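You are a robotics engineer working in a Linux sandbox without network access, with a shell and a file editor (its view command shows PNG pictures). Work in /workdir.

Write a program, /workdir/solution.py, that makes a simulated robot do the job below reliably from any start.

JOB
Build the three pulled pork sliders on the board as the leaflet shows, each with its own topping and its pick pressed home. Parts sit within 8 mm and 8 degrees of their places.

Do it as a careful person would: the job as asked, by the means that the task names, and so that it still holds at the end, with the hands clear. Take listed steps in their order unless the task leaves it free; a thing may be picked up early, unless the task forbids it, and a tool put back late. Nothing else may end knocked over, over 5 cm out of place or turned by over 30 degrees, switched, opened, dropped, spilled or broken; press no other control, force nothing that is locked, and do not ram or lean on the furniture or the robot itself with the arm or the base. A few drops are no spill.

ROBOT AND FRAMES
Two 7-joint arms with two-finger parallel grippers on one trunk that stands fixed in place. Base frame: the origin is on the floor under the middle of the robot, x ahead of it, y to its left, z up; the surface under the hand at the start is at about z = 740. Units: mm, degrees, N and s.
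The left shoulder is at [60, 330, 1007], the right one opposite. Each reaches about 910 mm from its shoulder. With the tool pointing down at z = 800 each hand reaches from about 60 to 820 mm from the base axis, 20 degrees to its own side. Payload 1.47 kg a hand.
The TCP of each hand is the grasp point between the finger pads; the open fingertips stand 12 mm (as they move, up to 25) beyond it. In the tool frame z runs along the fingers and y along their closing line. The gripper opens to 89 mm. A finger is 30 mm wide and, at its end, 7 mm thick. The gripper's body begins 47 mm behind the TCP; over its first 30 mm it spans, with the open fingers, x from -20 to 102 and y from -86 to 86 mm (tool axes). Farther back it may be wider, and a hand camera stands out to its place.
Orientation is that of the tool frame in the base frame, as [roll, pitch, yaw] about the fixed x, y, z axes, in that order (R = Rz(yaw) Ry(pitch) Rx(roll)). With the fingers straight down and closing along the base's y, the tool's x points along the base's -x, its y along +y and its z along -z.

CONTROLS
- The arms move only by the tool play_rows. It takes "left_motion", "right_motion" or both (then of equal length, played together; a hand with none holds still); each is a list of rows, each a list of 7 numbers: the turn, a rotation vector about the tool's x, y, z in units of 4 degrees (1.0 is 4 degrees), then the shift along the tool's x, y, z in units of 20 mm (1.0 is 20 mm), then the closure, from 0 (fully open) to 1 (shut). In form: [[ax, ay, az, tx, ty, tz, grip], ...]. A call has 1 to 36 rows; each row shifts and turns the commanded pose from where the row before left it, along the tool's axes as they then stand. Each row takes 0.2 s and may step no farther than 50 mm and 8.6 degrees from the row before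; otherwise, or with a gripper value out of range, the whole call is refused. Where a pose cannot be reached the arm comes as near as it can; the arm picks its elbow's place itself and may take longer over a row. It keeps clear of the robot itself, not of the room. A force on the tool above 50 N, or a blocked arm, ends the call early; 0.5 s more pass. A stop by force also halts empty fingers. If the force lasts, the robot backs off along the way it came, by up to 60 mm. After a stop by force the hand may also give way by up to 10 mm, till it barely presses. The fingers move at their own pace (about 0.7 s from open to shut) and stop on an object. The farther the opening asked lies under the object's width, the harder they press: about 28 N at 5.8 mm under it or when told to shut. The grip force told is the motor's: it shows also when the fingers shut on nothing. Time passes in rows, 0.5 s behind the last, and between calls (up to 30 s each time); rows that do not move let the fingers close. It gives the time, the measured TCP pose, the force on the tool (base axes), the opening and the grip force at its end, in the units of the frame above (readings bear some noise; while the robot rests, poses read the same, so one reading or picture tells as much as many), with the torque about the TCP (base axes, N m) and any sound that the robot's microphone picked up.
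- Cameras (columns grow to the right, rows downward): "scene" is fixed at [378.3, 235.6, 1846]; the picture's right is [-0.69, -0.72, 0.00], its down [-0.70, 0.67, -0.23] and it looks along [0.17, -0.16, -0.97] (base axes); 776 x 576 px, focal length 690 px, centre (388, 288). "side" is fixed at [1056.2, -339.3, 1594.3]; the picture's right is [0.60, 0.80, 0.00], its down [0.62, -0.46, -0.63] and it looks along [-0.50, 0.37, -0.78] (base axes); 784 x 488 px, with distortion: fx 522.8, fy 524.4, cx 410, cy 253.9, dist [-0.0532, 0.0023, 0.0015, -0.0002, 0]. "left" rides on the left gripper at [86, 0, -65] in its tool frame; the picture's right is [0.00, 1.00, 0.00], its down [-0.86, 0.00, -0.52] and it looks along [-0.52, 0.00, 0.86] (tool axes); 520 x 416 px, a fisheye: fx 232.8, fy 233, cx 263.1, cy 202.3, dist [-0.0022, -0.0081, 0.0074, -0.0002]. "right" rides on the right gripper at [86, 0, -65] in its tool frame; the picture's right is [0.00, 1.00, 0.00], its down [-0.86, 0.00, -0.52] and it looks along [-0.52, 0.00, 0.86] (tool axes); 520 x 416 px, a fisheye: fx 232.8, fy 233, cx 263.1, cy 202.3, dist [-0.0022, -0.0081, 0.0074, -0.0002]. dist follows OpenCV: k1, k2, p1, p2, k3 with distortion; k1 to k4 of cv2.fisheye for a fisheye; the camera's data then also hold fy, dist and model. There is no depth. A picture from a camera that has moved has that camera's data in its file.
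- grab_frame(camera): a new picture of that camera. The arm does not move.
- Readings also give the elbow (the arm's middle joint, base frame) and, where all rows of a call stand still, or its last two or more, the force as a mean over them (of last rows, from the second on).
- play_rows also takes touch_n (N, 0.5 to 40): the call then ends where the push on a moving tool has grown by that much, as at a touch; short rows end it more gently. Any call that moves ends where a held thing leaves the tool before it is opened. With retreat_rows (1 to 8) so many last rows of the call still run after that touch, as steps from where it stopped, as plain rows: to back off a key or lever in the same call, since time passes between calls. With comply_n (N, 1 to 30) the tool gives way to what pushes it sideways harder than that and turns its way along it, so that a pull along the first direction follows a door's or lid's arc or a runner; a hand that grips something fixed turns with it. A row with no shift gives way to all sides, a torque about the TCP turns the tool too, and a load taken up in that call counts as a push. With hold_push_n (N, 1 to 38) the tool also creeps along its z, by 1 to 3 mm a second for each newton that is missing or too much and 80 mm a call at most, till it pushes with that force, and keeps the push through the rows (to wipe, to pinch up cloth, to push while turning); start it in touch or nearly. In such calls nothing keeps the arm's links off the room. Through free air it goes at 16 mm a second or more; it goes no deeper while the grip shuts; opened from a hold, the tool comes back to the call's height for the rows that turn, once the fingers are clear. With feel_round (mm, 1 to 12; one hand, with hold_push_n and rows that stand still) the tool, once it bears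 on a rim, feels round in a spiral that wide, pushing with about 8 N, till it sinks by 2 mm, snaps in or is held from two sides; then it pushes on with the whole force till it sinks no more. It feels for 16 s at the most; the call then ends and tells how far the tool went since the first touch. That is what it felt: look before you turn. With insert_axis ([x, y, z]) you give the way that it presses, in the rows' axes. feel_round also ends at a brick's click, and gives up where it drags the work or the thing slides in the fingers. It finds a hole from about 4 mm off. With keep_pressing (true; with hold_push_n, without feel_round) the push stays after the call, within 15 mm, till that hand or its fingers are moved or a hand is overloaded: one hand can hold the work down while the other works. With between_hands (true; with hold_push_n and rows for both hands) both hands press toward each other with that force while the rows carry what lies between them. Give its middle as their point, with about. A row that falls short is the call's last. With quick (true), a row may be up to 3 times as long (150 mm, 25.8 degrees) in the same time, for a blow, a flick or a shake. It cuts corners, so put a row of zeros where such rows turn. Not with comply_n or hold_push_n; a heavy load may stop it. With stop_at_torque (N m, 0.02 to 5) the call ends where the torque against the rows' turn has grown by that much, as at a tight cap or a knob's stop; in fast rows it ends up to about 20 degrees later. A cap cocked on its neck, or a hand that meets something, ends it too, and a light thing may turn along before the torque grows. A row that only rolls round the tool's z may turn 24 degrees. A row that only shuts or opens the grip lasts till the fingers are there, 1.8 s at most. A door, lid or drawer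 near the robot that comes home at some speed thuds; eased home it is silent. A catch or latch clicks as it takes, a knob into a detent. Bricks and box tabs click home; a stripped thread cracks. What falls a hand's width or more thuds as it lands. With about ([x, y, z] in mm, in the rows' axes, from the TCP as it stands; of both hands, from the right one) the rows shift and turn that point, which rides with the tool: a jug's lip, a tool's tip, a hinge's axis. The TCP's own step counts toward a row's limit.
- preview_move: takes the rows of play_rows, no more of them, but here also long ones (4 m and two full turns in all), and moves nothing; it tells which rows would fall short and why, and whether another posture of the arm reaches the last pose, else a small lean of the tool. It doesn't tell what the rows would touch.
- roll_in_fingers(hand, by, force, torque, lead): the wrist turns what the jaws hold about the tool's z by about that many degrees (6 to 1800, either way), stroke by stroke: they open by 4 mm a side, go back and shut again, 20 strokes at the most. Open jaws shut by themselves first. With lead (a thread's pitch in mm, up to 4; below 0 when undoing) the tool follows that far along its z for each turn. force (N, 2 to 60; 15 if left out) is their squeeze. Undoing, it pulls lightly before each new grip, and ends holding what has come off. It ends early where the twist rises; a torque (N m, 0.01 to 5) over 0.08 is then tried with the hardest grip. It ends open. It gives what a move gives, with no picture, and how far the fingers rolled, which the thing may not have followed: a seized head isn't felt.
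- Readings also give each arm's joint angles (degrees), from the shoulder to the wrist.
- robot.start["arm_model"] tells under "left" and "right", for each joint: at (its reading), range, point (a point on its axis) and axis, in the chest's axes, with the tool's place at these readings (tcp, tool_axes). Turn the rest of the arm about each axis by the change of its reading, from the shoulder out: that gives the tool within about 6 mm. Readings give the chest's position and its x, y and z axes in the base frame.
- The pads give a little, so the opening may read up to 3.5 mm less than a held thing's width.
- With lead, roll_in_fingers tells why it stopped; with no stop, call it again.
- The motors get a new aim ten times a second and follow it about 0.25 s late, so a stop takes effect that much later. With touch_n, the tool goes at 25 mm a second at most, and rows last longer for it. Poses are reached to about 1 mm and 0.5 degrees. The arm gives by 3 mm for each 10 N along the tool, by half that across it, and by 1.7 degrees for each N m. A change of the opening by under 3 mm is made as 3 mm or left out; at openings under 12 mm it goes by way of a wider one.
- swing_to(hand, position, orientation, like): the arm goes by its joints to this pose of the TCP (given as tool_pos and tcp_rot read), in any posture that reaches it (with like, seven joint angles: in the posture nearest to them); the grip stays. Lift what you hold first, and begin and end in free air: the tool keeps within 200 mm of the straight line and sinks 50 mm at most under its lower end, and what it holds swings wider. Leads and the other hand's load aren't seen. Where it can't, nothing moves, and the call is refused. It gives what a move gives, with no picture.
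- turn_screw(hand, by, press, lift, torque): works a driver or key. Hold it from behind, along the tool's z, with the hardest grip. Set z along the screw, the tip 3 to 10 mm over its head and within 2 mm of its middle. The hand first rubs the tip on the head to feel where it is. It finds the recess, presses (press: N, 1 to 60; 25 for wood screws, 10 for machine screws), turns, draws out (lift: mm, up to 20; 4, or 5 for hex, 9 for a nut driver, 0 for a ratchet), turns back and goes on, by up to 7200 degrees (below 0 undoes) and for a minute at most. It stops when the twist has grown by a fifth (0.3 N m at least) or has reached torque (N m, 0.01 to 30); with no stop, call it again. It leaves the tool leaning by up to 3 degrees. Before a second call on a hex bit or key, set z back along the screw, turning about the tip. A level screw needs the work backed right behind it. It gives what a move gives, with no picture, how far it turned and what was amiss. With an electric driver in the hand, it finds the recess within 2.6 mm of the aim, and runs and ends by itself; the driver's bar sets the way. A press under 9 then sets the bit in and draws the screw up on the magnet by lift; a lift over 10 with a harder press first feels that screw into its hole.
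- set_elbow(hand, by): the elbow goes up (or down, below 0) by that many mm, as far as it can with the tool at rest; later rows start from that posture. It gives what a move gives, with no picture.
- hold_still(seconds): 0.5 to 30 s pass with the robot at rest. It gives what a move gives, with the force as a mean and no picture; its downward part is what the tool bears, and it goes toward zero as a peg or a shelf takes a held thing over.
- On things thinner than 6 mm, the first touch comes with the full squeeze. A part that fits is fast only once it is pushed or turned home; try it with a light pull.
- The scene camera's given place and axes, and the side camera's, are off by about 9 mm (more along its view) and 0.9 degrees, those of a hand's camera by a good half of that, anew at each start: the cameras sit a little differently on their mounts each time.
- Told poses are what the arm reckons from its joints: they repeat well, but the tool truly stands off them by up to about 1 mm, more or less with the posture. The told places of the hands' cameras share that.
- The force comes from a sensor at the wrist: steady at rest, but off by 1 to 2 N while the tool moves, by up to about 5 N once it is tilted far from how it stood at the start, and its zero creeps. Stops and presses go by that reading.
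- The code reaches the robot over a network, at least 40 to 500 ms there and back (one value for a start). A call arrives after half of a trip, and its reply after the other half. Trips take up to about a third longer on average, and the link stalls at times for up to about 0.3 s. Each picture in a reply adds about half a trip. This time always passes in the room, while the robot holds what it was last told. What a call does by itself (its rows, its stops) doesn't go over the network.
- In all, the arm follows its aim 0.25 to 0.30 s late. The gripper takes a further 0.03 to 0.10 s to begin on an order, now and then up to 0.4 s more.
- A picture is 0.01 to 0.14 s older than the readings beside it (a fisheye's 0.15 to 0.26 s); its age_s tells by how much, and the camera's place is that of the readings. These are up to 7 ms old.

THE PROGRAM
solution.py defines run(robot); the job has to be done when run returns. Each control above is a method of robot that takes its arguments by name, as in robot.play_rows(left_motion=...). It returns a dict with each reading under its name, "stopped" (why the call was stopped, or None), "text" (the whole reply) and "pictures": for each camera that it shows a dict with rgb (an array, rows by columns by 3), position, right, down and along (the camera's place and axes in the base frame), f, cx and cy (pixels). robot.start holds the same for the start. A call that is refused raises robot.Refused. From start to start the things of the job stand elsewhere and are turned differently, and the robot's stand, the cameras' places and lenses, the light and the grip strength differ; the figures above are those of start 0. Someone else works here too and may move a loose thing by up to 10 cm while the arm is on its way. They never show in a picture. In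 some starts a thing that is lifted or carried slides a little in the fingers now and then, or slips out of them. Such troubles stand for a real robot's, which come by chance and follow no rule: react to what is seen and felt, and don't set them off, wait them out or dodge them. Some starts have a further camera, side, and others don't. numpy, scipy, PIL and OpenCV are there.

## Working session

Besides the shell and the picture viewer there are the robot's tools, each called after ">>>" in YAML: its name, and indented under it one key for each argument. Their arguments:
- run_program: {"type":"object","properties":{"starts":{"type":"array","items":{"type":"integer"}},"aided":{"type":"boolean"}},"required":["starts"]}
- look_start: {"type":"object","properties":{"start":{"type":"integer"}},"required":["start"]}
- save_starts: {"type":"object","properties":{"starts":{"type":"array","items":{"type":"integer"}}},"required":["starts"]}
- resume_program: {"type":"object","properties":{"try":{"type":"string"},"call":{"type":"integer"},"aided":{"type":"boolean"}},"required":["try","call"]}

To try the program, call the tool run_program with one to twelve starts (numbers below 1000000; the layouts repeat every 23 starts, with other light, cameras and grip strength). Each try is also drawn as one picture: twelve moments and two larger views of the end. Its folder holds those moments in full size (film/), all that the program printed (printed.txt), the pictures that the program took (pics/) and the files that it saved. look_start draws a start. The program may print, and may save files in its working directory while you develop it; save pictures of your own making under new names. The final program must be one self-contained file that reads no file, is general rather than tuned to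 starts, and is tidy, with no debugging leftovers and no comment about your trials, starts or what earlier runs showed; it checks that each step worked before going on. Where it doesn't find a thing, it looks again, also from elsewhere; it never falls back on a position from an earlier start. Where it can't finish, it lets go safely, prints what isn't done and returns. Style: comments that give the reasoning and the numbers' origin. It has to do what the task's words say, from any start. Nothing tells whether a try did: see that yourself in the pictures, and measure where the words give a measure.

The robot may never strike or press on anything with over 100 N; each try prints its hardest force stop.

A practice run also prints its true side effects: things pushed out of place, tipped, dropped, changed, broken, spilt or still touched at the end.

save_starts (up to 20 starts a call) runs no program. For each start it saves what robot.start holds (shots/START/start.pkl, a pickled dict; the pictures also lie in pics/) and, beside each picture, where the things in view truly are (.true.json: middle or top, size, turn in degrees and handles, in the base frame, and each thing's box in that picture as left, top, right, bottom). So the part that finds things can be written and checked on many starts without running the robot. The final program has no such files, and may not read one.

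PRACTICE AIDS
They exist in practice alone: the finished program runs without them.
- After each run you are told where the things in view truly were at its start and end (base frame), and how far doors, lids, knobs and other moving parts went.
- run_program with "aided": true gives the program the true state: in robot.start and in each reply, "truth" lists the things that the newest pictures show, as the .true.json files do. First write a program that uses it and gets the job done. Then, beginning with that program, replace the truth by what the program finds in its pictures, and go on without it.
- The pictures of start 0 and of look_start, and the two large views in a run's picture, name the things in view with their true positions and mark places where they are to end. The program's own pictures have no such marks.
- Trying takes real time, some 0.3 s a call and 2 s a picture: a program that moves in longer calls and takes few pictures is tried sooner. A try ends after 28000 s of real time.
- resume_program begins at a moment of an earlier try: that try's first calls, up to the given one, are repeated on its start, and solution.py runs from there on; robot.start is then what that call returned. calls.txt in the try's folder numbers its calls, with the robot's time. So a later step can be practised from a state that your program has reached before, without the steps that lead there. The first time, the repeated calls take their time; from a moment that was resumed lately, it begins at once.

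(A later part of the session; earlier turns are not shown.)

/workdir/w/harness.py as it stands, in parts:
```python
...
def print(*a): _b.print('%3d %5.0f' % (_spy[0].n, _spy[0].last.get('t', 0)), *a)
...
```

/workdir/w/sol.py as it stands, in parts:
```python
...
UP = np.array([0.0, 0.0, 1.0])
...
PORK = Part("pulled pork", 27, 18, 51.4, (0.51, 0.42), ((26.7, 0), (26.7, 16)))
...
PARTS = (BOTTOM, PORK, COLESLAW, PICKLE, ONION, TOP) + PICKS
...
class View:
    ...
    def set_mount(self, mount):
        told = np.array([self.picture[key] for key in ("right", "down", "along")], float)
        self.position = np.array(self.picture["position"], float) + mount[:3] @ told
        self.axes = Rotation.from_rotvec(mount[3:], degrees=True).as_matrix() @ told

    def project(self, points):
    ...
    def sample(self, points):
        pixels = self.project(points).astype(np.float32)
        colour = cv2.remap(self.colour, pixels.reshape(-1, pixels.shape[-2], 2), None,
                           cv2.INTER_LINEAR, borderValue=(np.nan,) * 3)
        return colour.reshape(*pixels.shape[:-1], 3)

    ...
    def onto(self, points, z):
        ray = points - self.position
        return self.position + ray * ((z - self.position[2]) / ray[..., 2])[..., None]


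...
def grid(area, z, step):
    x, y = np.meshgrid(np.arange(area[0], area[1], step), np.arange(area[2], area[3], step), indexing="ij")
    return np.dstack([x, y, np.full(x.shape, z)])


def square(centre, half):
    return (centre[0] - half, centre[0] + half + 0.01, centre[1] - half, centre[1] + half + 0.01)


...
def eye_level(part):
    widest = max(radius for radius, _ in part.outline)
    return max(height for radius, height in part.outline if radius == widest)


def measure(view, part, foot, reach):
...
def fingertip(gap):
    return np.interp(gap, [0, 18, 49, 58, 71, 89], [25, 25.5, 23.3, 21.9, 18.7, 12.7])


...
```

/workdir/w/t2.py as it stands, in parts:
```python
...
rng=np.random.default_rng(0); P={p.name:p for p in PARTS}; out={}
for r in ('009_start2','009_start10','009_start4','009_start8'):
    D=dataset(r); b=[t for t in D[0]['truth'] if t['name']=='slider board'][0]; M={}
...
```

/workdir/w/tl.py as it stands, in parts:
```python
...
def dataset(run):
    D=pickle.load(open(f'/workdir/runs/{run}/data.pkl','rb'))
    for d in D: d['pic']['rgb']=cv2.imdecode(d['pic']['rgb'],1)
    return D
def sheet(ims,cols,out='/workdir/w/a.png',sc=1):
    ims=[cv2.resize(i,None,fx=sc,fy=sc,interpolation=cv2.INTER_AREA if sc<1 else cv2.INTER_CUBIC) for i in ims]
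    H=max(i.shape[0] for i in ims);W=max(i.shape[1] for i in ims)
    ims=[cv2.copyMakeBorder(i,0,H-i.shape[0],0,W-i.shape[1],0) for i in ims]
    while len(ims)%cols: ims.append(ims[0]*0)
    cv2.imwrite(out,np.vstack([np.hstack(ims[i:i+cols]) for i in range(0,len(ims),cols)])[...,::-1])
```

>>> run_program:
  starts: [0,4]
  aided: true

```text
start 0: the program ran to its end; ended at 497 s after 330 calls; force stops 0; side effects: none; picture: runs/011_start0/film.png
truly, at the start (base frame, mm): slider board middle [504.0, 106.0, 749.0], turned -109.0 degrees; bun bottom middle [579.0, 522.0, 752.0], turned -75.0 degrees; pulled pork portion middle [728.0, -112.0, 753.0], turned -86.0 degrees; coleslaw portion middle [569.0, -245.0, 749.0], turned -76.0 degrees; bun top middle [670.0, 546.0, 757.0], turned -75.0 degrees; bun bottom middle [601.0, 440.0, 752.0], turned -75.0 degrees; pulled pork portion middle [735.0, -197.0, 753.0], turned -86.0 degrees; pickle slice middle [588.0, -321.0, 749.0], turned -76.0 degrees; bun top middle [692.0, 464.0, 757.0], turned -75.0 degrees; bun bottom middle [623.0, 358.0, 752.0], turned -75.0 degrees; pulled pork portion middle [742.0, -282.0, 753.0], turned -86.0 degrees; onion slice middle [549.0, -169.0, 749.0], turned -76.0 degrees; bun top middle [714.0, 382.0, 757.0], turned -75.0 degrees; yellow pick middle [681.0, 136.0, 777.0], turned -123.0 degrees; green pick middle [657.0, 98.0, 777.0], turned -123.0 degrees; purple pick middle [706.0, 173.0, 777.0], turned -123.0 degrees
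truly, at the end (base frame, mm): slider board middle [504.0, 106.0, 749.0], turned -109.0 degrees; bun bottom middle [475.0, 22.0, 766.0], turned -132.0 degrees; pulled pork portion middle [533.0, 186.0, 783.0], turned -55.0 degrees; coleslaw portion middle [535.0, 186.0, 797.0], turned -37.0 degrees; bun top middle [474.0, 23.0, 815.0], turned -133.0 degrees; bun bottom middle [533.0, 189.0, 766.0], turned -102.0 degrees; pulled pork portion middle [504.0, 106.0, 783.0], turned -52.0 degrees; pickle slice middle [505.0, 104.0, 796.0], turned -32.0 degrees; bun top middle [506.0, 104.0, 814.0], turned -114.0 degrees; bun bottom middle [504.0, 106.0, 766.0], turned -105.0 degrees; pulled pork portion middle [474.0, 20.0, 783.0], turned -49.0 degrees; onion slice middle [476.0, 21.0, 797.0], turned -54.0 degrees; bun top middle [534.0, 190.0, 815.0], turned -96.0 degrees; yellow pick middle [534.0, 190.0, 838.0], turned -123.0 degrees; green pick middle [506.0, 104.0, 837.0], turned -128.0 degrees; purple pick middle [474.0, 23.0, 838.0], turned -146.0 degrees
93   293   placed onion [-0.2 -0.1  0. ] swell -0.3 support 0.98
199   303   found bun top [713.  382.8 743.7] miss 0.2 swell -0.1 support 1.00
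203   312    ~ held bun top [473.0, 205.0, 826.0] tilt 0 pic 53
203   312   held [2.4 1.6 1.4] swell -2.5 support 0.83 50.0 2.1
210   320    ~ AT bun top [531.0, 190.0, 815.0] tilt 0 pic 54
210   320   placed bun top [-2.6  0.9  0. ] swell -0.1 support 1.00
215   326   found bun top [691.6 464.8 747.1] miss 0.1 swell -0.0 support 1.00
219   336    ~ held bun top [448.0, 134.0, 854.0] tilt 0 pic 57
219   336   held [1.9 0.2 1.1] swell -2.0 support 0.75 51.6 2.4
226   345    ~ AT bun top [503.0, 106.0, 815.0] tilt 0 pic 58
226   345   placed bun top [-1.5 -1.2  0. ] swell -0.2 support 0.88
231   351   found bun top [669.4 546.5 747.7] miss 0.1 swell -0.0 support 1.00
235   363    ~ held bun top [427.0, 60.0, 854.0] tilt 0 pic 61
235   363   held [2.4 0.1 1.4] swell -2.3 support 0.81 51.6 2.0
242   371    ~ AT bun top [473.0, 23.0, 815.0] tilt 0 pic 62
242   371   placed bun top [-2.9  0.1  0. ] swell -0.1 support 1.00
247   377   found yellow pick [680.9 136.3 747.7] miss 0.3 swell 0.1 support 1.00
252   386    ~ held yellow pick [501.0, 198.0, 870.0] tilt 1 pic 65
255   392   poke [531.3 191.  829. ] 0 0 [-0.3 -0.2  8.1] [ 0.2 -0.8 -0.2]
265   405    >> heard: snap
265   405   pressed snap [-0.6  0.   8.2] -0.6 [-1.8  0.7 21.9]
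270   411    ~ AT bun top [534.0, 190.0, 815.0] tilt 0 pic 66
270   411    ~ AT yellow pick [534.0, 190.0, 838.0] tilt 0 pic 66
275   416   found green pick [656.4  99.5 747.6] miss 0.3 swell -0.3 support 1.00
280   425    ~ held green pick [474.0, 121.0, 871.0] tilt 0 pic 69
283   431   poke [503.9 106.1 829. ] 0 0 [0.6 0.8 7.8] [ 0.2 -0.8 -0.7]
296   448    >> heard: snap
296   448   pressed snap [-0.8  0.3 11.3] -0.6 [-2.3  1.5 22.9]
301   454    ~ AT bun top [506.0, 104.0, 814.0] tilt 0 pic 70
301   454    ~ AT green pick [506.0, 104.0, 837.0] tilt 0 pic 70
306   459   found purple pick [706.4 175.1 747.8] miss 0.6 swell 0.0 support 1.00
311   468    ~ held purple pick [448.0, 42.0, 871.0] tilt 1 pic 73
314   475   poke [473.9  24.3 829. ] 0 0 [-0.   0.2  8. ] [-0.3 -0.6 -0.3]
324   488    >> heard: snap
324   488   pressed snap [-0.5  0.2  8. ] -0.4 [-0.7  1.1 22. ]
329   493    ~ AT purple pick [474.0, 23.0, 838.0] tilt 0 pic 74
330   497 mounts [[-3.52, 4.61, 1.69, 0.62, 0.46, 0.45], [-6.54, 3.05, -1.45, -0.16, -0.13, -0.49]]
.
.
.
.
.
.
.
.
.
.
.
.
.
.
.
.
.
.
.
.
.
.
.
.
.
.
.
.
.
.

start 4: the program ran to its end; ended at 986 s after 590 calls; force stops 0; side effects: none; picture: runs/011_start4/film.png
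truly, at the start (base frame, mm): slider board middle [615.0, 73.0, 749.0], turned -169.0 degrees; bun bottom middle [552.0, 430.0, 752.0], turned -92.0 degrees; pulled pork portion middle [711.0, -147.0, 753.0], turned -75.0 degrees; coleslaw portion middle [527.0, -235.0, 749.0], turned -72.0 degrees; bun top middle [646.0, 426.0, 757.0], turned -92.0 degrees; bun bottom middle [549.0, 345.0, 752.0], turned -92.0 degrees; pulled pork portion middle [733.0, -229.0, 753.0], turned -75.0 degrees; pickle slice middle [551.0, -309.0, 749.0], turned -72.0 degrees; bun top middle [643.0, 342.0, 757.0], turned -92.0 degrees; bun bottom middle [546.0, 260.0, 752.0], turned -92.0 degrees; pulled pork portion middle [755.0, -311.0, 753.0], turned -75.0 degrees; onion slice middle [503.0, -160.0, 749.0], turned -72.0 degrees; bun top middle [640.0, 257.0, 757.0], turned -92.0 degrees; yellow pick middle [803.0, 5.0, 777.0], turned -90.0 degrees; green pick middle [802.0, -40.0, 777.0], turned -90.0 degrees; purple pick middle [803.0, 50.0, 777.0], turned -90.0 degrees
truly, at the end (base frame, mm): slider board middle [615.0, 73.0, 749.0], turned -169.0 degrees; bun bottom middle [527.0, 55.0, 766.0], turned -132.0 degrees; pulled pork portion middle [703.0, 91.0, 783.0], turned -57.0 degrees; coleslaw portion middle [527.0, -235.0, 749.0], turned -72.0 degrees; bun top middle [646.0, 426.0, 757.0], turned -92.0 degrees; bun bottom middle [613.0, 72.0, 766.0], turned -119.0 degrees; pulled pork portion middle [616.0, 73.0, 783.0], turned -46.0 degrees; pickle slice middle [551.0, -309.0, 749.0], turned -72.0 degrees; bun top middle [643.0, 341.0, 757.0], turned -92.0 degrees; bun bottom middle [701.0, 90.0, 766.0], turned -103.0 degrees; pulled pork portion middle [480.0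, 17.0, 767.0], turned -39.0 degrees; onion slice middle [503.0, -160.0, 749.0], turned -72.0 degrees; bun top middle [640.0, 257.0, 757.0], turned -92.0 degrees; yellow pick middle [803.0, 5.0, 777.0], turned -90.0 degrees; green pick middle [802.0, -40.0, 777.0], turned -90.0 degrees; purple pick middle [803.0, 50.0, 777.0], turned -90.0 degrees
 17.4 757. ] miss 0.5 swell 2.7 support 0.79
385   648   found pulled pork [479.9  18.  758.9] miss 0.8 swell 2.6 support 0.79
391   658   found pulled pork [479.6  17.4 756.5] miss 0.8 swell 2.5 support 0.79
397   667   found pulled pork [479.6  17.7 756.2] miss 0.7 swell 2.6 support 0.81
411   692   found pulled pork [479.7  17.6 757.8] miss 0.8 swell 2.6 support 0.85
417   701   found pulled pork [479.7  17.8 756.9] miss 0.6 swell 2.6 support 0.83
423   711   found pulled pork [479.5  17.8 756.9] miss 0.6 swell 2.8 support 0.83
430   722 trying again: no pulled pork is found
438   736   found pulled pork [479.8  17.9 758.2] miss 0.8 swell 2.7 support 0.77
444   745   found pulled pork [479.6  17.6 757. ] miss 0.8 swell 2.6 support 0.77
450   754   found pulled pork [479.7  17.7 757. ] miss 0.6 swell 2.8 support 0.77
458   767   found pulled pork [479.7  17.6 758.3] miss 0.7 swell 2.4 support 0.79
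464   776   found pulled pork [479.4  17.4 755.2] miss 0.6 swell 2.7 support 0.79
470   786   found pulled pork [479.4  17.5 756.9] miss 0.6 swell 2.7 support 0.77
480   806   found pulled pork [479.1  17.6 755.5] miss 0.8 swell 2.8 support 0.75
488   819   found pulled pork [479.3  17.6 755.3] miss 0.8 swell 2.7 support 0.81
494   828   found pulled pork [479.6  17.7 756.6] miss 0.8 swell 2.8 support 0.79
502   841   found pulled pork [479.5  17.7 756.2] miss 0.6 swell 2.6 support 0.79
508   850   found pulled pork [479.5  17.7 755.9] miss 0.5 swell 2.8 support 0.85
514   859   found pulled pork [479.6  17.7 756.4] miss 0.7 swell 2.6 support 0.83
526   882   found pulled pork [479.1  17.3 756.1] miss 0.8 swell 2.6 support 0.83
534   895   found pulled pork [479.4  18.  756.6] miss 0.4 swell 2.7 support 0.79
540   904   found pulled pork [479.5  17.8 756.6] miss 0.5 swell 2.7 support 0.85
550   922   found pulled pork [479.6  17.6 757. ] miss 0.6 swell 2.6 support 0.79
558   934   found pulled pork [479.6  17.7 756.4] miss 0.6 swell 2.6 support 0.79
564   944   found pulled pork [479.4  17.6 757. ] miss 0.5 swell 2.6 support 0.81
579   967   found pulled pork [483.1  18.  762. ] miss 0.4 swell 2.0 support 0.58
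585   974   found pulled pork [482.7  18.  763.4] miss 0.4 swell 1.6 support 0.71
585   974 trying again: no pulled pork is found
587   978 Not done: the pulled pork of slider 3 could not be placed
590   986 mounts [[0.1, -1.72, 4.16, 0.65, 0.51, -0.45], [-0.47, 2.23, -4.54, -0.03, 0.27, -0.53]]
.
.
.
.
.
.
.
.
.
.
.
.
.
.
.
.
.
.
.
.
.
.
.
.
.
.
.
.
.
.
```

```bash
cd /workdir; grep -v '^\.$' runs/011_start4/printed.txt | head -60 | cut -c1-200; grep -v '^\.$' runs/011_start0/printed.txt | head -50 | cut -c1-200
```

```text
 42    77   found bun bottom [544.2 259.7 743.2] miss 0.3 swell 0.0 support 1.00
 46    85    ~ held bun bottom [645.0, 113.0, 790.0] tilt 1 pic 15
 46    85   held [-0.2 -0.6 -0.1] swell -2.1 support 0.81 51.9 1.8
 53    95    ~ AT bun bottom [701.0, 90.0, 766.0] tilt 0 pic 16
 53    95   placed bun bottom [-0.2  0.2  0. ] swell -0.5 support 1.00
 58   102   found bun bottom [547.3 344.3 744.5] miss 0.1 swell -0.1 support 1.00
 62   111    ~ held bun bottom [560.0, 99.0, 790.0] tilt 1 pic 19
 62   111   held [0.6 0.  0.3] swell -1.9 support 0.83 51.9 1.3
 69   121    ~ AT bun bottom [613.0, 72.0, 766.0] tilt 0 pic 20
 69   121   placed bun bottom [-1.4 -0.5  0. ] swell -0.2 support 1.00
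 74   128   found bun bottom [550.1 429.2 744.2] miss 0.3 swell -0.3 support 0.94
 78   137    ~ held bun bottom [475.0, 87.0, 791.0] tilt 0 pic 23
 78   137   held [1.  0.1 0.6] swell -1.8 support 0.98 51.9 1.8
 85   147    ~ AT bun bottom [527.0, 55.0, 766.0] tilt 0 pic 24
 85   147   placed bun bottom [-1.1  0.3  0. ] swell -0.5 support 1.00
 91   159   found pulled pork [ 712.8 -147.   741.4] miss 0.0 swell 0.2 support 0.94
 95   167    ~ held pulled pork portion [645.0, 56.0, 794.0] tilt 1 pic 27
 95   167   held [-1.5  1.  -0.9] swell -2.0 support 0.73 52.8 4.0
102   177    ~ AT pulled pork portion [703.0, 91.0, 783.0] tilt 0 pic 28
102   177   placed pulled pork [1.4 1.8 0. ] swell 0.6 support 0.73
107   184   found pulled pork [ 735.3 -229.   742.1] miss 0.2 swell 0.1 support 0.94
111   194    ~ held pulled pork portion [564.0, 36.0, 794.0] tilt 0 pic 31
111   194   held [-1.3  0.4 -0.7] swell -1.9 support 0.67 52.8 2.3
118   203    ~ AT pulled pork portion [616.0, 73.0, 783.0] tilt 0 pic 32
118   203   placed pulled pork [1.1 2.  0. ] swell 0.5 support 0.79
123   211   found pulled pork [ 757.5 -311.4  741.7] miss 0.2 swell 0.1 support 0.92
127   221    ~ held pulled pork portion [482.0, 16.0, 796.0] tilt 0 pic 35
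127   221 trying again: the board is not seen
131   229    ~ AT pulled pork portion [480.0, 17.0, 767.0] tilt 0 pic 36
136   239   found pulled pork [479.8  18.  757.2] miss 0.7 swell 2.6 support 0.79
142   249   found pulled pork [479.7  17.9 757.6] miss 0.9 swell 2.7 support 0.83
148   259   found pulled pork [480.   17.8 759.4] miss 1.0 swell 2.6 support 0.79
156   271   found pulled pork [479.6  17.8 757. ] miss 0.7 swell 2.7 support 0.83
162   280   found pulled pork [479.5  17.5 756.7] miss 0.7 swell 2.6 support 0.83
168   289   found pulled pork [479.6  17.5 757.2] miss 0.7 swell 2.7 support 0.81
181   313   found pulled pork [479.3  17.4 754.8] miss 0.6 swell 2.8 support 0.77
187   323   found pulled pork [479.5  17.6 755.6] miss 0.8 swell 2.7 support 0.81
193   332   found pulled pork [479.5  17.5 755.9] miss 0.7 swell 2.8 support 0.83
201   345   found pulled pork [479.7  17.7 758. ] miss 0.7 swell 2.6 support 0.77
207   355   found pulled pork [479.5  17.7 756.6] miss 0.7 swell 2.7 support 0.81
213   364   found pulled pork [479.2  17.4 757.1] miss 0.7 swell 2.5 support 0.75
226   390   found pulled pork [479.6  17.8 757.9] miss 0.8 swell 2.6 support 0.79
232   399   found pulled pork [479.6  17.6 756.2] miss 0.6 swell 2.7 support 0.79
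238   408   found pulled pork [479.4  17.5 756.6] miss 0.7 swell 2.6 support 0.75
248   426   found pulled pork [479.4  17.3 757.2] miss 0.8 swell 2.5 support 0.75
256   439   found pulled pork [479.4  17.8 756.4] miss 0.6 swell 2.6 support 0.83
262   448   found pulled pork [479.5  17.4 756.3] miss 0.6 swell 2.5 support 0.83
275   470   found pulled pork [482.6  17.8 760. ] miss 0.0 swell 2.0 support 0.73
281   478   found pulled pork [482.8  18.  757.2] miss 0.2 swell 2.3 support 0.73
287   485   found pulled pork [483.1  17.8 762.5] miss 0.3 swell 1.9 support 0.62
287   485 trying again: no pulled pork is found
296   502   found pulled pork [479.7  17.8 758.1] miss 0.7 swell 2.6 support 0.77
302   512   found pulled pork [479.4  17.5 756.5] miss 0.7 swell 2.7 support 0.77
308   522   found pulled pork [479.1  17.7 756.3] miss 0.7 swell 2.7 support 0.83
316   533   found pulled pork [479.2  17.2 756.4] miss 0.5 swell 2.6 support 0.77
324   546   found pulled pork [479.6  17.5 756. ] miss 0.8 swell 2.7 support 0.81
330   555   found pulled pork [479.6  17.9 757. ] miss 0.5 swell 2.8 support 0.81
343   580   found pulled pork [479.3  17.7 755.3] miss 0.6 swell 2.6 support 0.83
349   589   found pulled pork [479.5  17.5 756.2] miss 0.8 swell 2.6 support 0.79
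355   598   found pulled pork [479.6  17.5 755.1] miss 0.8 swell 2.8 support 0.79
 39    66   found bun bottom [622.8 358.9 747. ] miss 0.1 swell -0.0 support 0.98
 42    70    >> stopped in row 1 (left hand): the held thing left the tool; the commanded pose is now the measured one
 42    70 trying again: the bun bottom did not get to its place
 49    78   found bun bottom [600.9 440.4 746.5] miss 0.2 swell 0.0 support 1.00
 53    86    ~ held bun bottom [476.0, 206.0, 791.0] tilt 0 pic 17
 53    86   held [ 1.7 -0.5  1. ] swell -2.2 support 0.58 49.2 4.1
 60    94    ~ AT bun bottom [533.0, 189.0, 766.0] tilt 0 pic 18
 60    94   placed bun bottom [-0.2 -0.6  0. ] swell -0.4 support 1.00
 65   100   found bun bottom [621.1 357.5 744. ] miss 0.2 swell -0.1 support 1.00
 69   108    ~ held bun bottom [450.0, 133.0, 791.0] tilt 0 pic 21
 69   108   held [ 1.3 -0.3  0.7] swell -1.9 support 0.77 51.6 1.7
 76   117    ~ AT bun bottom [504.0, 106.0, 766.0] tilt 0 pic 22
 76   117   placed bun bottom [0.5 0.3 0. ] swell -0.5 support 1.00
 81   123   found bun bottom [579.  522.9 747.3] miss 0.5 swell -0.1 support 1.00
 83   128    >> stopped in row 1 (left hand): the held thing left the tool; the commanded pose is now the measured one
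 86   135    ~ held bun bottom [426.0, 58.0, 792.0] tilt 1 pic 25
 86   135   held [1.5 0.7 0.9] swell -2.2 support 0.79 51.6 2.0
 95   149    ~ AT bun bottom [475.0, 22.0, 766.0] tilt 0 pic 26
 95   149   placed bun bottom [-0.1 -0.2  0. ] swell -0.7 support 1.00
101   159   found pulled pork [ 725.9 -111.2  740.3] miss 0.2 swell -0.1 support 0.98
105   168    ~ held pulled pork portion [493.0, 145.0, 793.0] tilt 1 pic 29
105   168   held [ 0.9 -2.   0.5] swell 0.2 support 0.60 52.4 2.7
112   176    ~ AT pulled pork portion [532.0, 186.0, 783.0] tilt 0 pic 30
112   176   placed pulled pork [ 0.1 -2.9  0. ] swell -0.3 support 0.71
117   182   found pulled pork [ 732.2 -195.5  741.9] miss 0.1 swell -0.4 support 0.96
121   191    ~ held pulled pork portion [460.0, 64.0, 794.0] tilt 0 pic 33
121   191   held [-1.   1.  -0.6] swell -1.8 support 0.62 52.4 3.6
128   199    ~ AT pulled pork portion [504.0, 106.0, 783.0] tilt 0 pic 34
128   199   placed pulled pork [-2.3  1.7  0. ] swell 2.3 support 0.69
133   206   found pulled pork [ 739.  -279.3  741. ] miss 0.4 swell -0.2 support 1.00
137   215    ~ held pulled pork portion [427.0, -17.0, 795.0] tilt 1 pic 37
137   215   held [ 1.5 -1.5  0.9] swell -0.7 support 0.85 52.8 2.6
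144   223    ~ AT pulled pork portion [473.0, 21.0, 783.0] tilt 0 pic 38
144   223   placed pulled pork [-2.7  0.1  0. ] swell 1.5 support 0.62
149   229   found coleslaw [ 566.3 -243.5  741.5] miss 0.3 swell 0.0 support 1.00
153   238    ~ held coleslaw portion [490.0, 142.0, 808.0] tilt 1 pic 41
153   238   held [ 0.7 -0.6  0.4] swell -0.4 support 0.85 47.2 4.6
160   246    ~ AT coleslaw portion [534.0, 187.0, 797.0] tilt 0 pic 42
160   246   placed coleslaw [ 0.4 -2.   0. ] swell 0.2 support 1.00
165   254   found pickle [ 586.  -318.9  746.5] miss 0.6 swell -0.5 support 1.00
169   262    ~ held pickle slice [461.0, 64.0, 811.0] tilt 1 pic 45
169   262   held [ 2.5 -0.7  1.5] swell 0.3 support 0.67 42.4 1.8
176   270    ~ AT pickle slice [504.0, 104.0, 797.0] tilt 0 pic 46
176   270   placed pickle [-0.5 -0.4  0. ] swell 0.7 support 1.00
181   276   found onion [ 547.4 -168.2  741.5] miss 0.5 swell 0.4 support 1.00
183   281    >> stopped in row 1 (right hand): the held thing left the tool; the commanded pose is now the measured one
186   285    ~ held onion slice [427.0, -18.0, 809.0] tilt 0 pic 49
186   285   held [ 0.6 -0.5  0.3] swell -0.5 support 0.92 48.0 2.3
193   293    ~ AT onion slice [475.0, 22.0, 797.0] tilt 0 pic 50
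193   293   placed onion [-0.2 -0.1  0. ] swell -0.3 support 0.98
```

View /workdir/runs/011_start0/film.png

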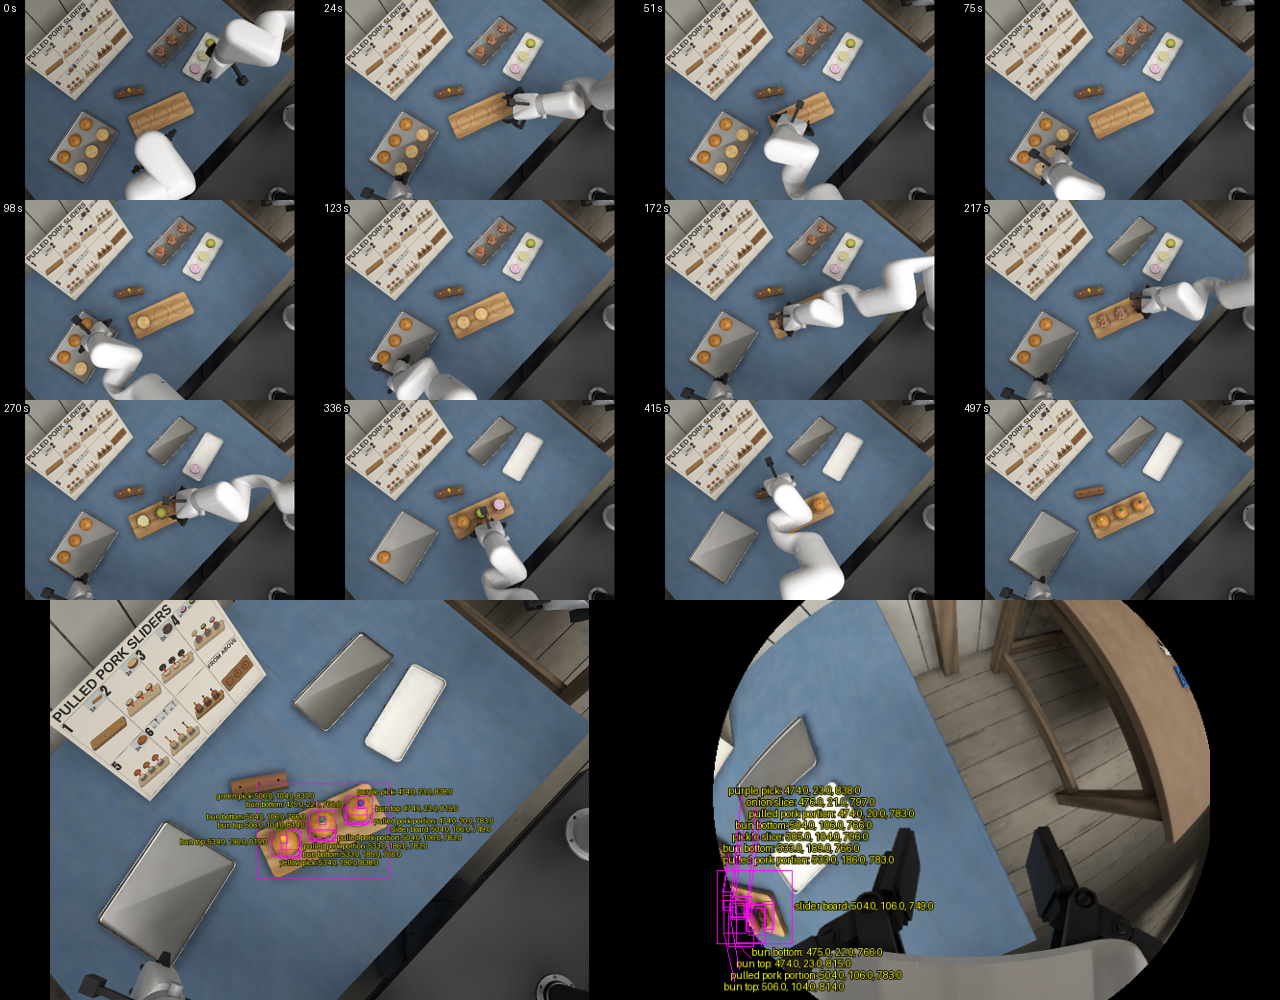

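```bash
cd /workdir; cat > w/t4.py <<'EOF'
import sys; sys.path.insert(0,'/workdir/w')
from tl import dataset,sheet
from sol import *
np.set_printoptions(precision=2,suppress=True,linewidth=200)
def part_of(n): return next((p for p in PARTS if n.startswith(p.name)),None)
for r in sys.argv[1:]:
    D=dataset(r)
    for cam in ('left','right'):
        obs=[]; m=[d['mount'] for d in D if d['cam']==cam and d['mount'] is not None][-1]
        for d in D[:80]:
            if d['cam']!=cam or d['state']['force']>0.5: continue
            v=View(d['pic'],m)
            for t in d['truth']:
                p=part_of(t['name'])
                if p is None or t['tilt']>2 or p is PORK: continue
                c=np.array([*t['centre'][:2],t['foot_top_z'][0]]); dd=c+[0,0,t['size'][2]]-v.position
                if np.hypot(*dd[:2])>-dd[2]*0.8 or (dd@v.axes[1]>-dd[2]*.33) or c[2]>750: continue
                f=measure(v,p,c,3)
                if f and f.support>.9: e=eye_level(p)*UP; obs.append((v,v.axes@(f.foot+e-v.position),c+e,d['tag']))
        def res(m):
            o=[]
            for v,ray,c,_ in obs: v.set_mount(m); o.append((v.onto(v.position+ray@v.axes,c[2])-c)[:2])
            return np.ravel(o)
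        f=least_squares(res,m,loss='soft_l1'); print(r,cam,len(obs),'mine',m,'rms %.2f'%res(m).std(),'best',f.x,'rms %.2f'%f.fun.std(),'diff',f.x-m)
EOF
python3 w/t4.py 011_start0 011_start4
cat > w/v3.py <<'EOF'
import sys; sys.path.insert(0,'/workdir/w')
from tl import dataset,sheet
from sol import *
D=dataset('011_start0'); ims=[]
for i in (2,16,17,29,41,45,53,65):
    d=D[i]; v=View(d['pic'],d['mount'] if d['mount'] is not None else D[20]['mount'] if d['cam']=='left' else D[30]['mount']); s=d['state']; im=cv2.resize((255*(d['pic']['rgb']/255)**.6).astype(np.uint8),None,fx=2,fy=2,interpolation=cv2.INTER_CUBIC)
    g=s['gap']; tip=fingertip(g)
    for side in (-1,1):
        for pts in ([(x,side*(g/2+o),z) for x in (-15,15) for o,z in ((0,tip),(7,tip),(0,tip-40),(14,tip-18),(14,tip-40))],):
            uv=v.project(s['position']+np.array(pts)@s['axes'].T)
            cv2.polylines(im,[cv2.convexHull(np.rint(uv*2+.5).astype(np.int32))],True,(0,255,0),1)
    ims.append(im[380:,220:830])
sheet(ims,3)
EOF
python3 w/v3.py
```

```text
011_start0 left 53 mine [-3.52  4.61  1.69  0.62  0.46  0.45] rms 0.91 best [-3.02  3.72  2.43  0.74  0.42  0.5 ] rms 0.74 diff [ 0.5  -0.89  0.74  0.12 -0.04  0.05]
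011_start0 right 11 mine [-6.54  3.05 -1.45 -0.16 -0.13 -0.49] rms 1.85 best [-3.31 -0.43 -3.91  0.24  0.28 -0.34] rms 0.41 diff [ 3.23 -3.49 -2.46  0.4   0.41  0.15]
011_start4 left 45 mine [ 0.1  -1.72  4.16  0.65  0.51 -0.45] rms 1.38 best [-1.53 -3.49  4.86  0.6   0.15 -0.54] rms 0.53 diff [-1.64 -1.76  0.7  -0.05 -0.37 -0.09]
011_start4 right 11 mine [-0.47  2.23 -4.54 -0.03  0.27 -0.53] rms 1.11 best [ 0.14  1.33 -3.49  0.51  0.29 -0.24] rms 0.59 diff [ 0.6  -0.89  1.05  0.54  0.02  0.29]
```

View /workdir/w/a.png

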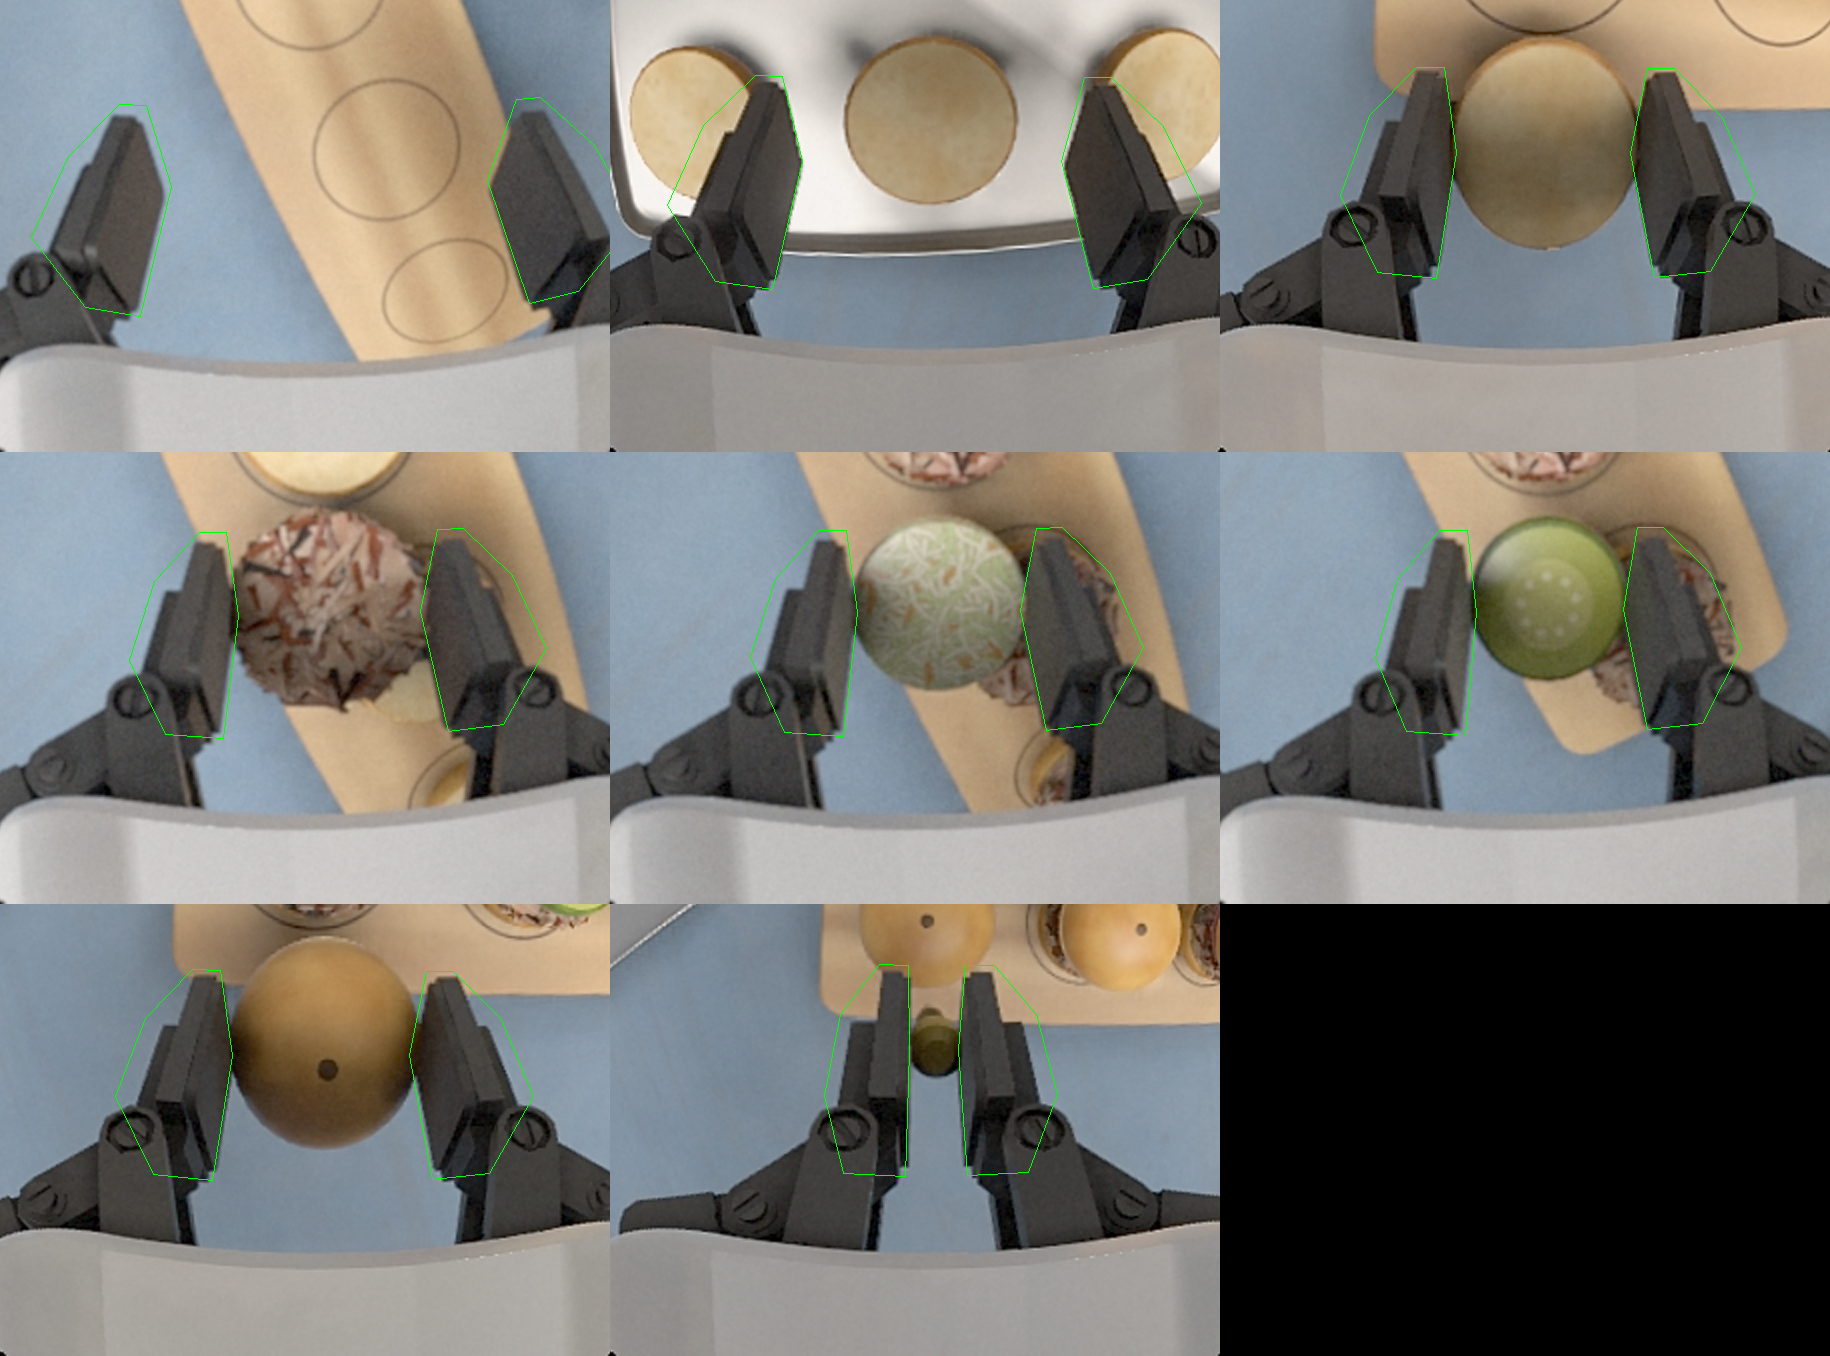

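```bash
cd /workdir; cat > w/v4.py <<'EOF'
import sys; sys.path.insert(0,'/workdir/w')
from tl import dataset,sheet
from sol import *
ims=[]
for r,idx in (('011_start0',(30,34,29)),('011_start4',(28,32,31)),('009_start2',(34,39)),('009_start10',(34,39))):
  D=dataset(r)
  for i in idx:
    d=D[i]; m=d.get('mount'); v=View(d['pic'],np.zeros(6) if m is None else m)
    t=min([t for t in d['truth'] if 'pork' in t['name']],key=lambda t:np.linalg.norm(t['centre'][:2]-v.position[:2])-3*t['centre'][2])
    g=grid(square(t['centre'],45),t['foot_top_z'][1],0.5); c=np.nan_to_num(v.sample(g))
    u=lambda x,lo,hi:np.repeat(np.clip((x-lo)/(hi-lo)*255,0,255).astype(np.uint8)[...,None],3,2)
    L=v.colour[...,0]; gx,gy=cv2.Sobel(L,-1,1,0)/8,cv2.Sobel(L,-1,0,1)/8
    a,b,cc=[cv2.GaussianBlur(x,(0,0),1.6) for x in (gx*gx,gx*gy,gy*gy)]; lam=np.sqrt(np.maximum((a+cc)/2-np.hypot((a-cc)/2,b),0))
    uv=v.project(g).astype(np.float32)
    ims.append([cv2.remap(d['pic']['rgb'],uv,None,2),u(c[...,0],-1.5,1),u(c[...,1]-c[...,2],-.3,.25),u(c[...,2],.2,.9),u(cv2.remap(lam,uv,None,1),0,.08)])
sheet([r[k] for k in range(5) for r in ims],10)
EOF
python3 w/v4.py
```

```text
(no output)
```

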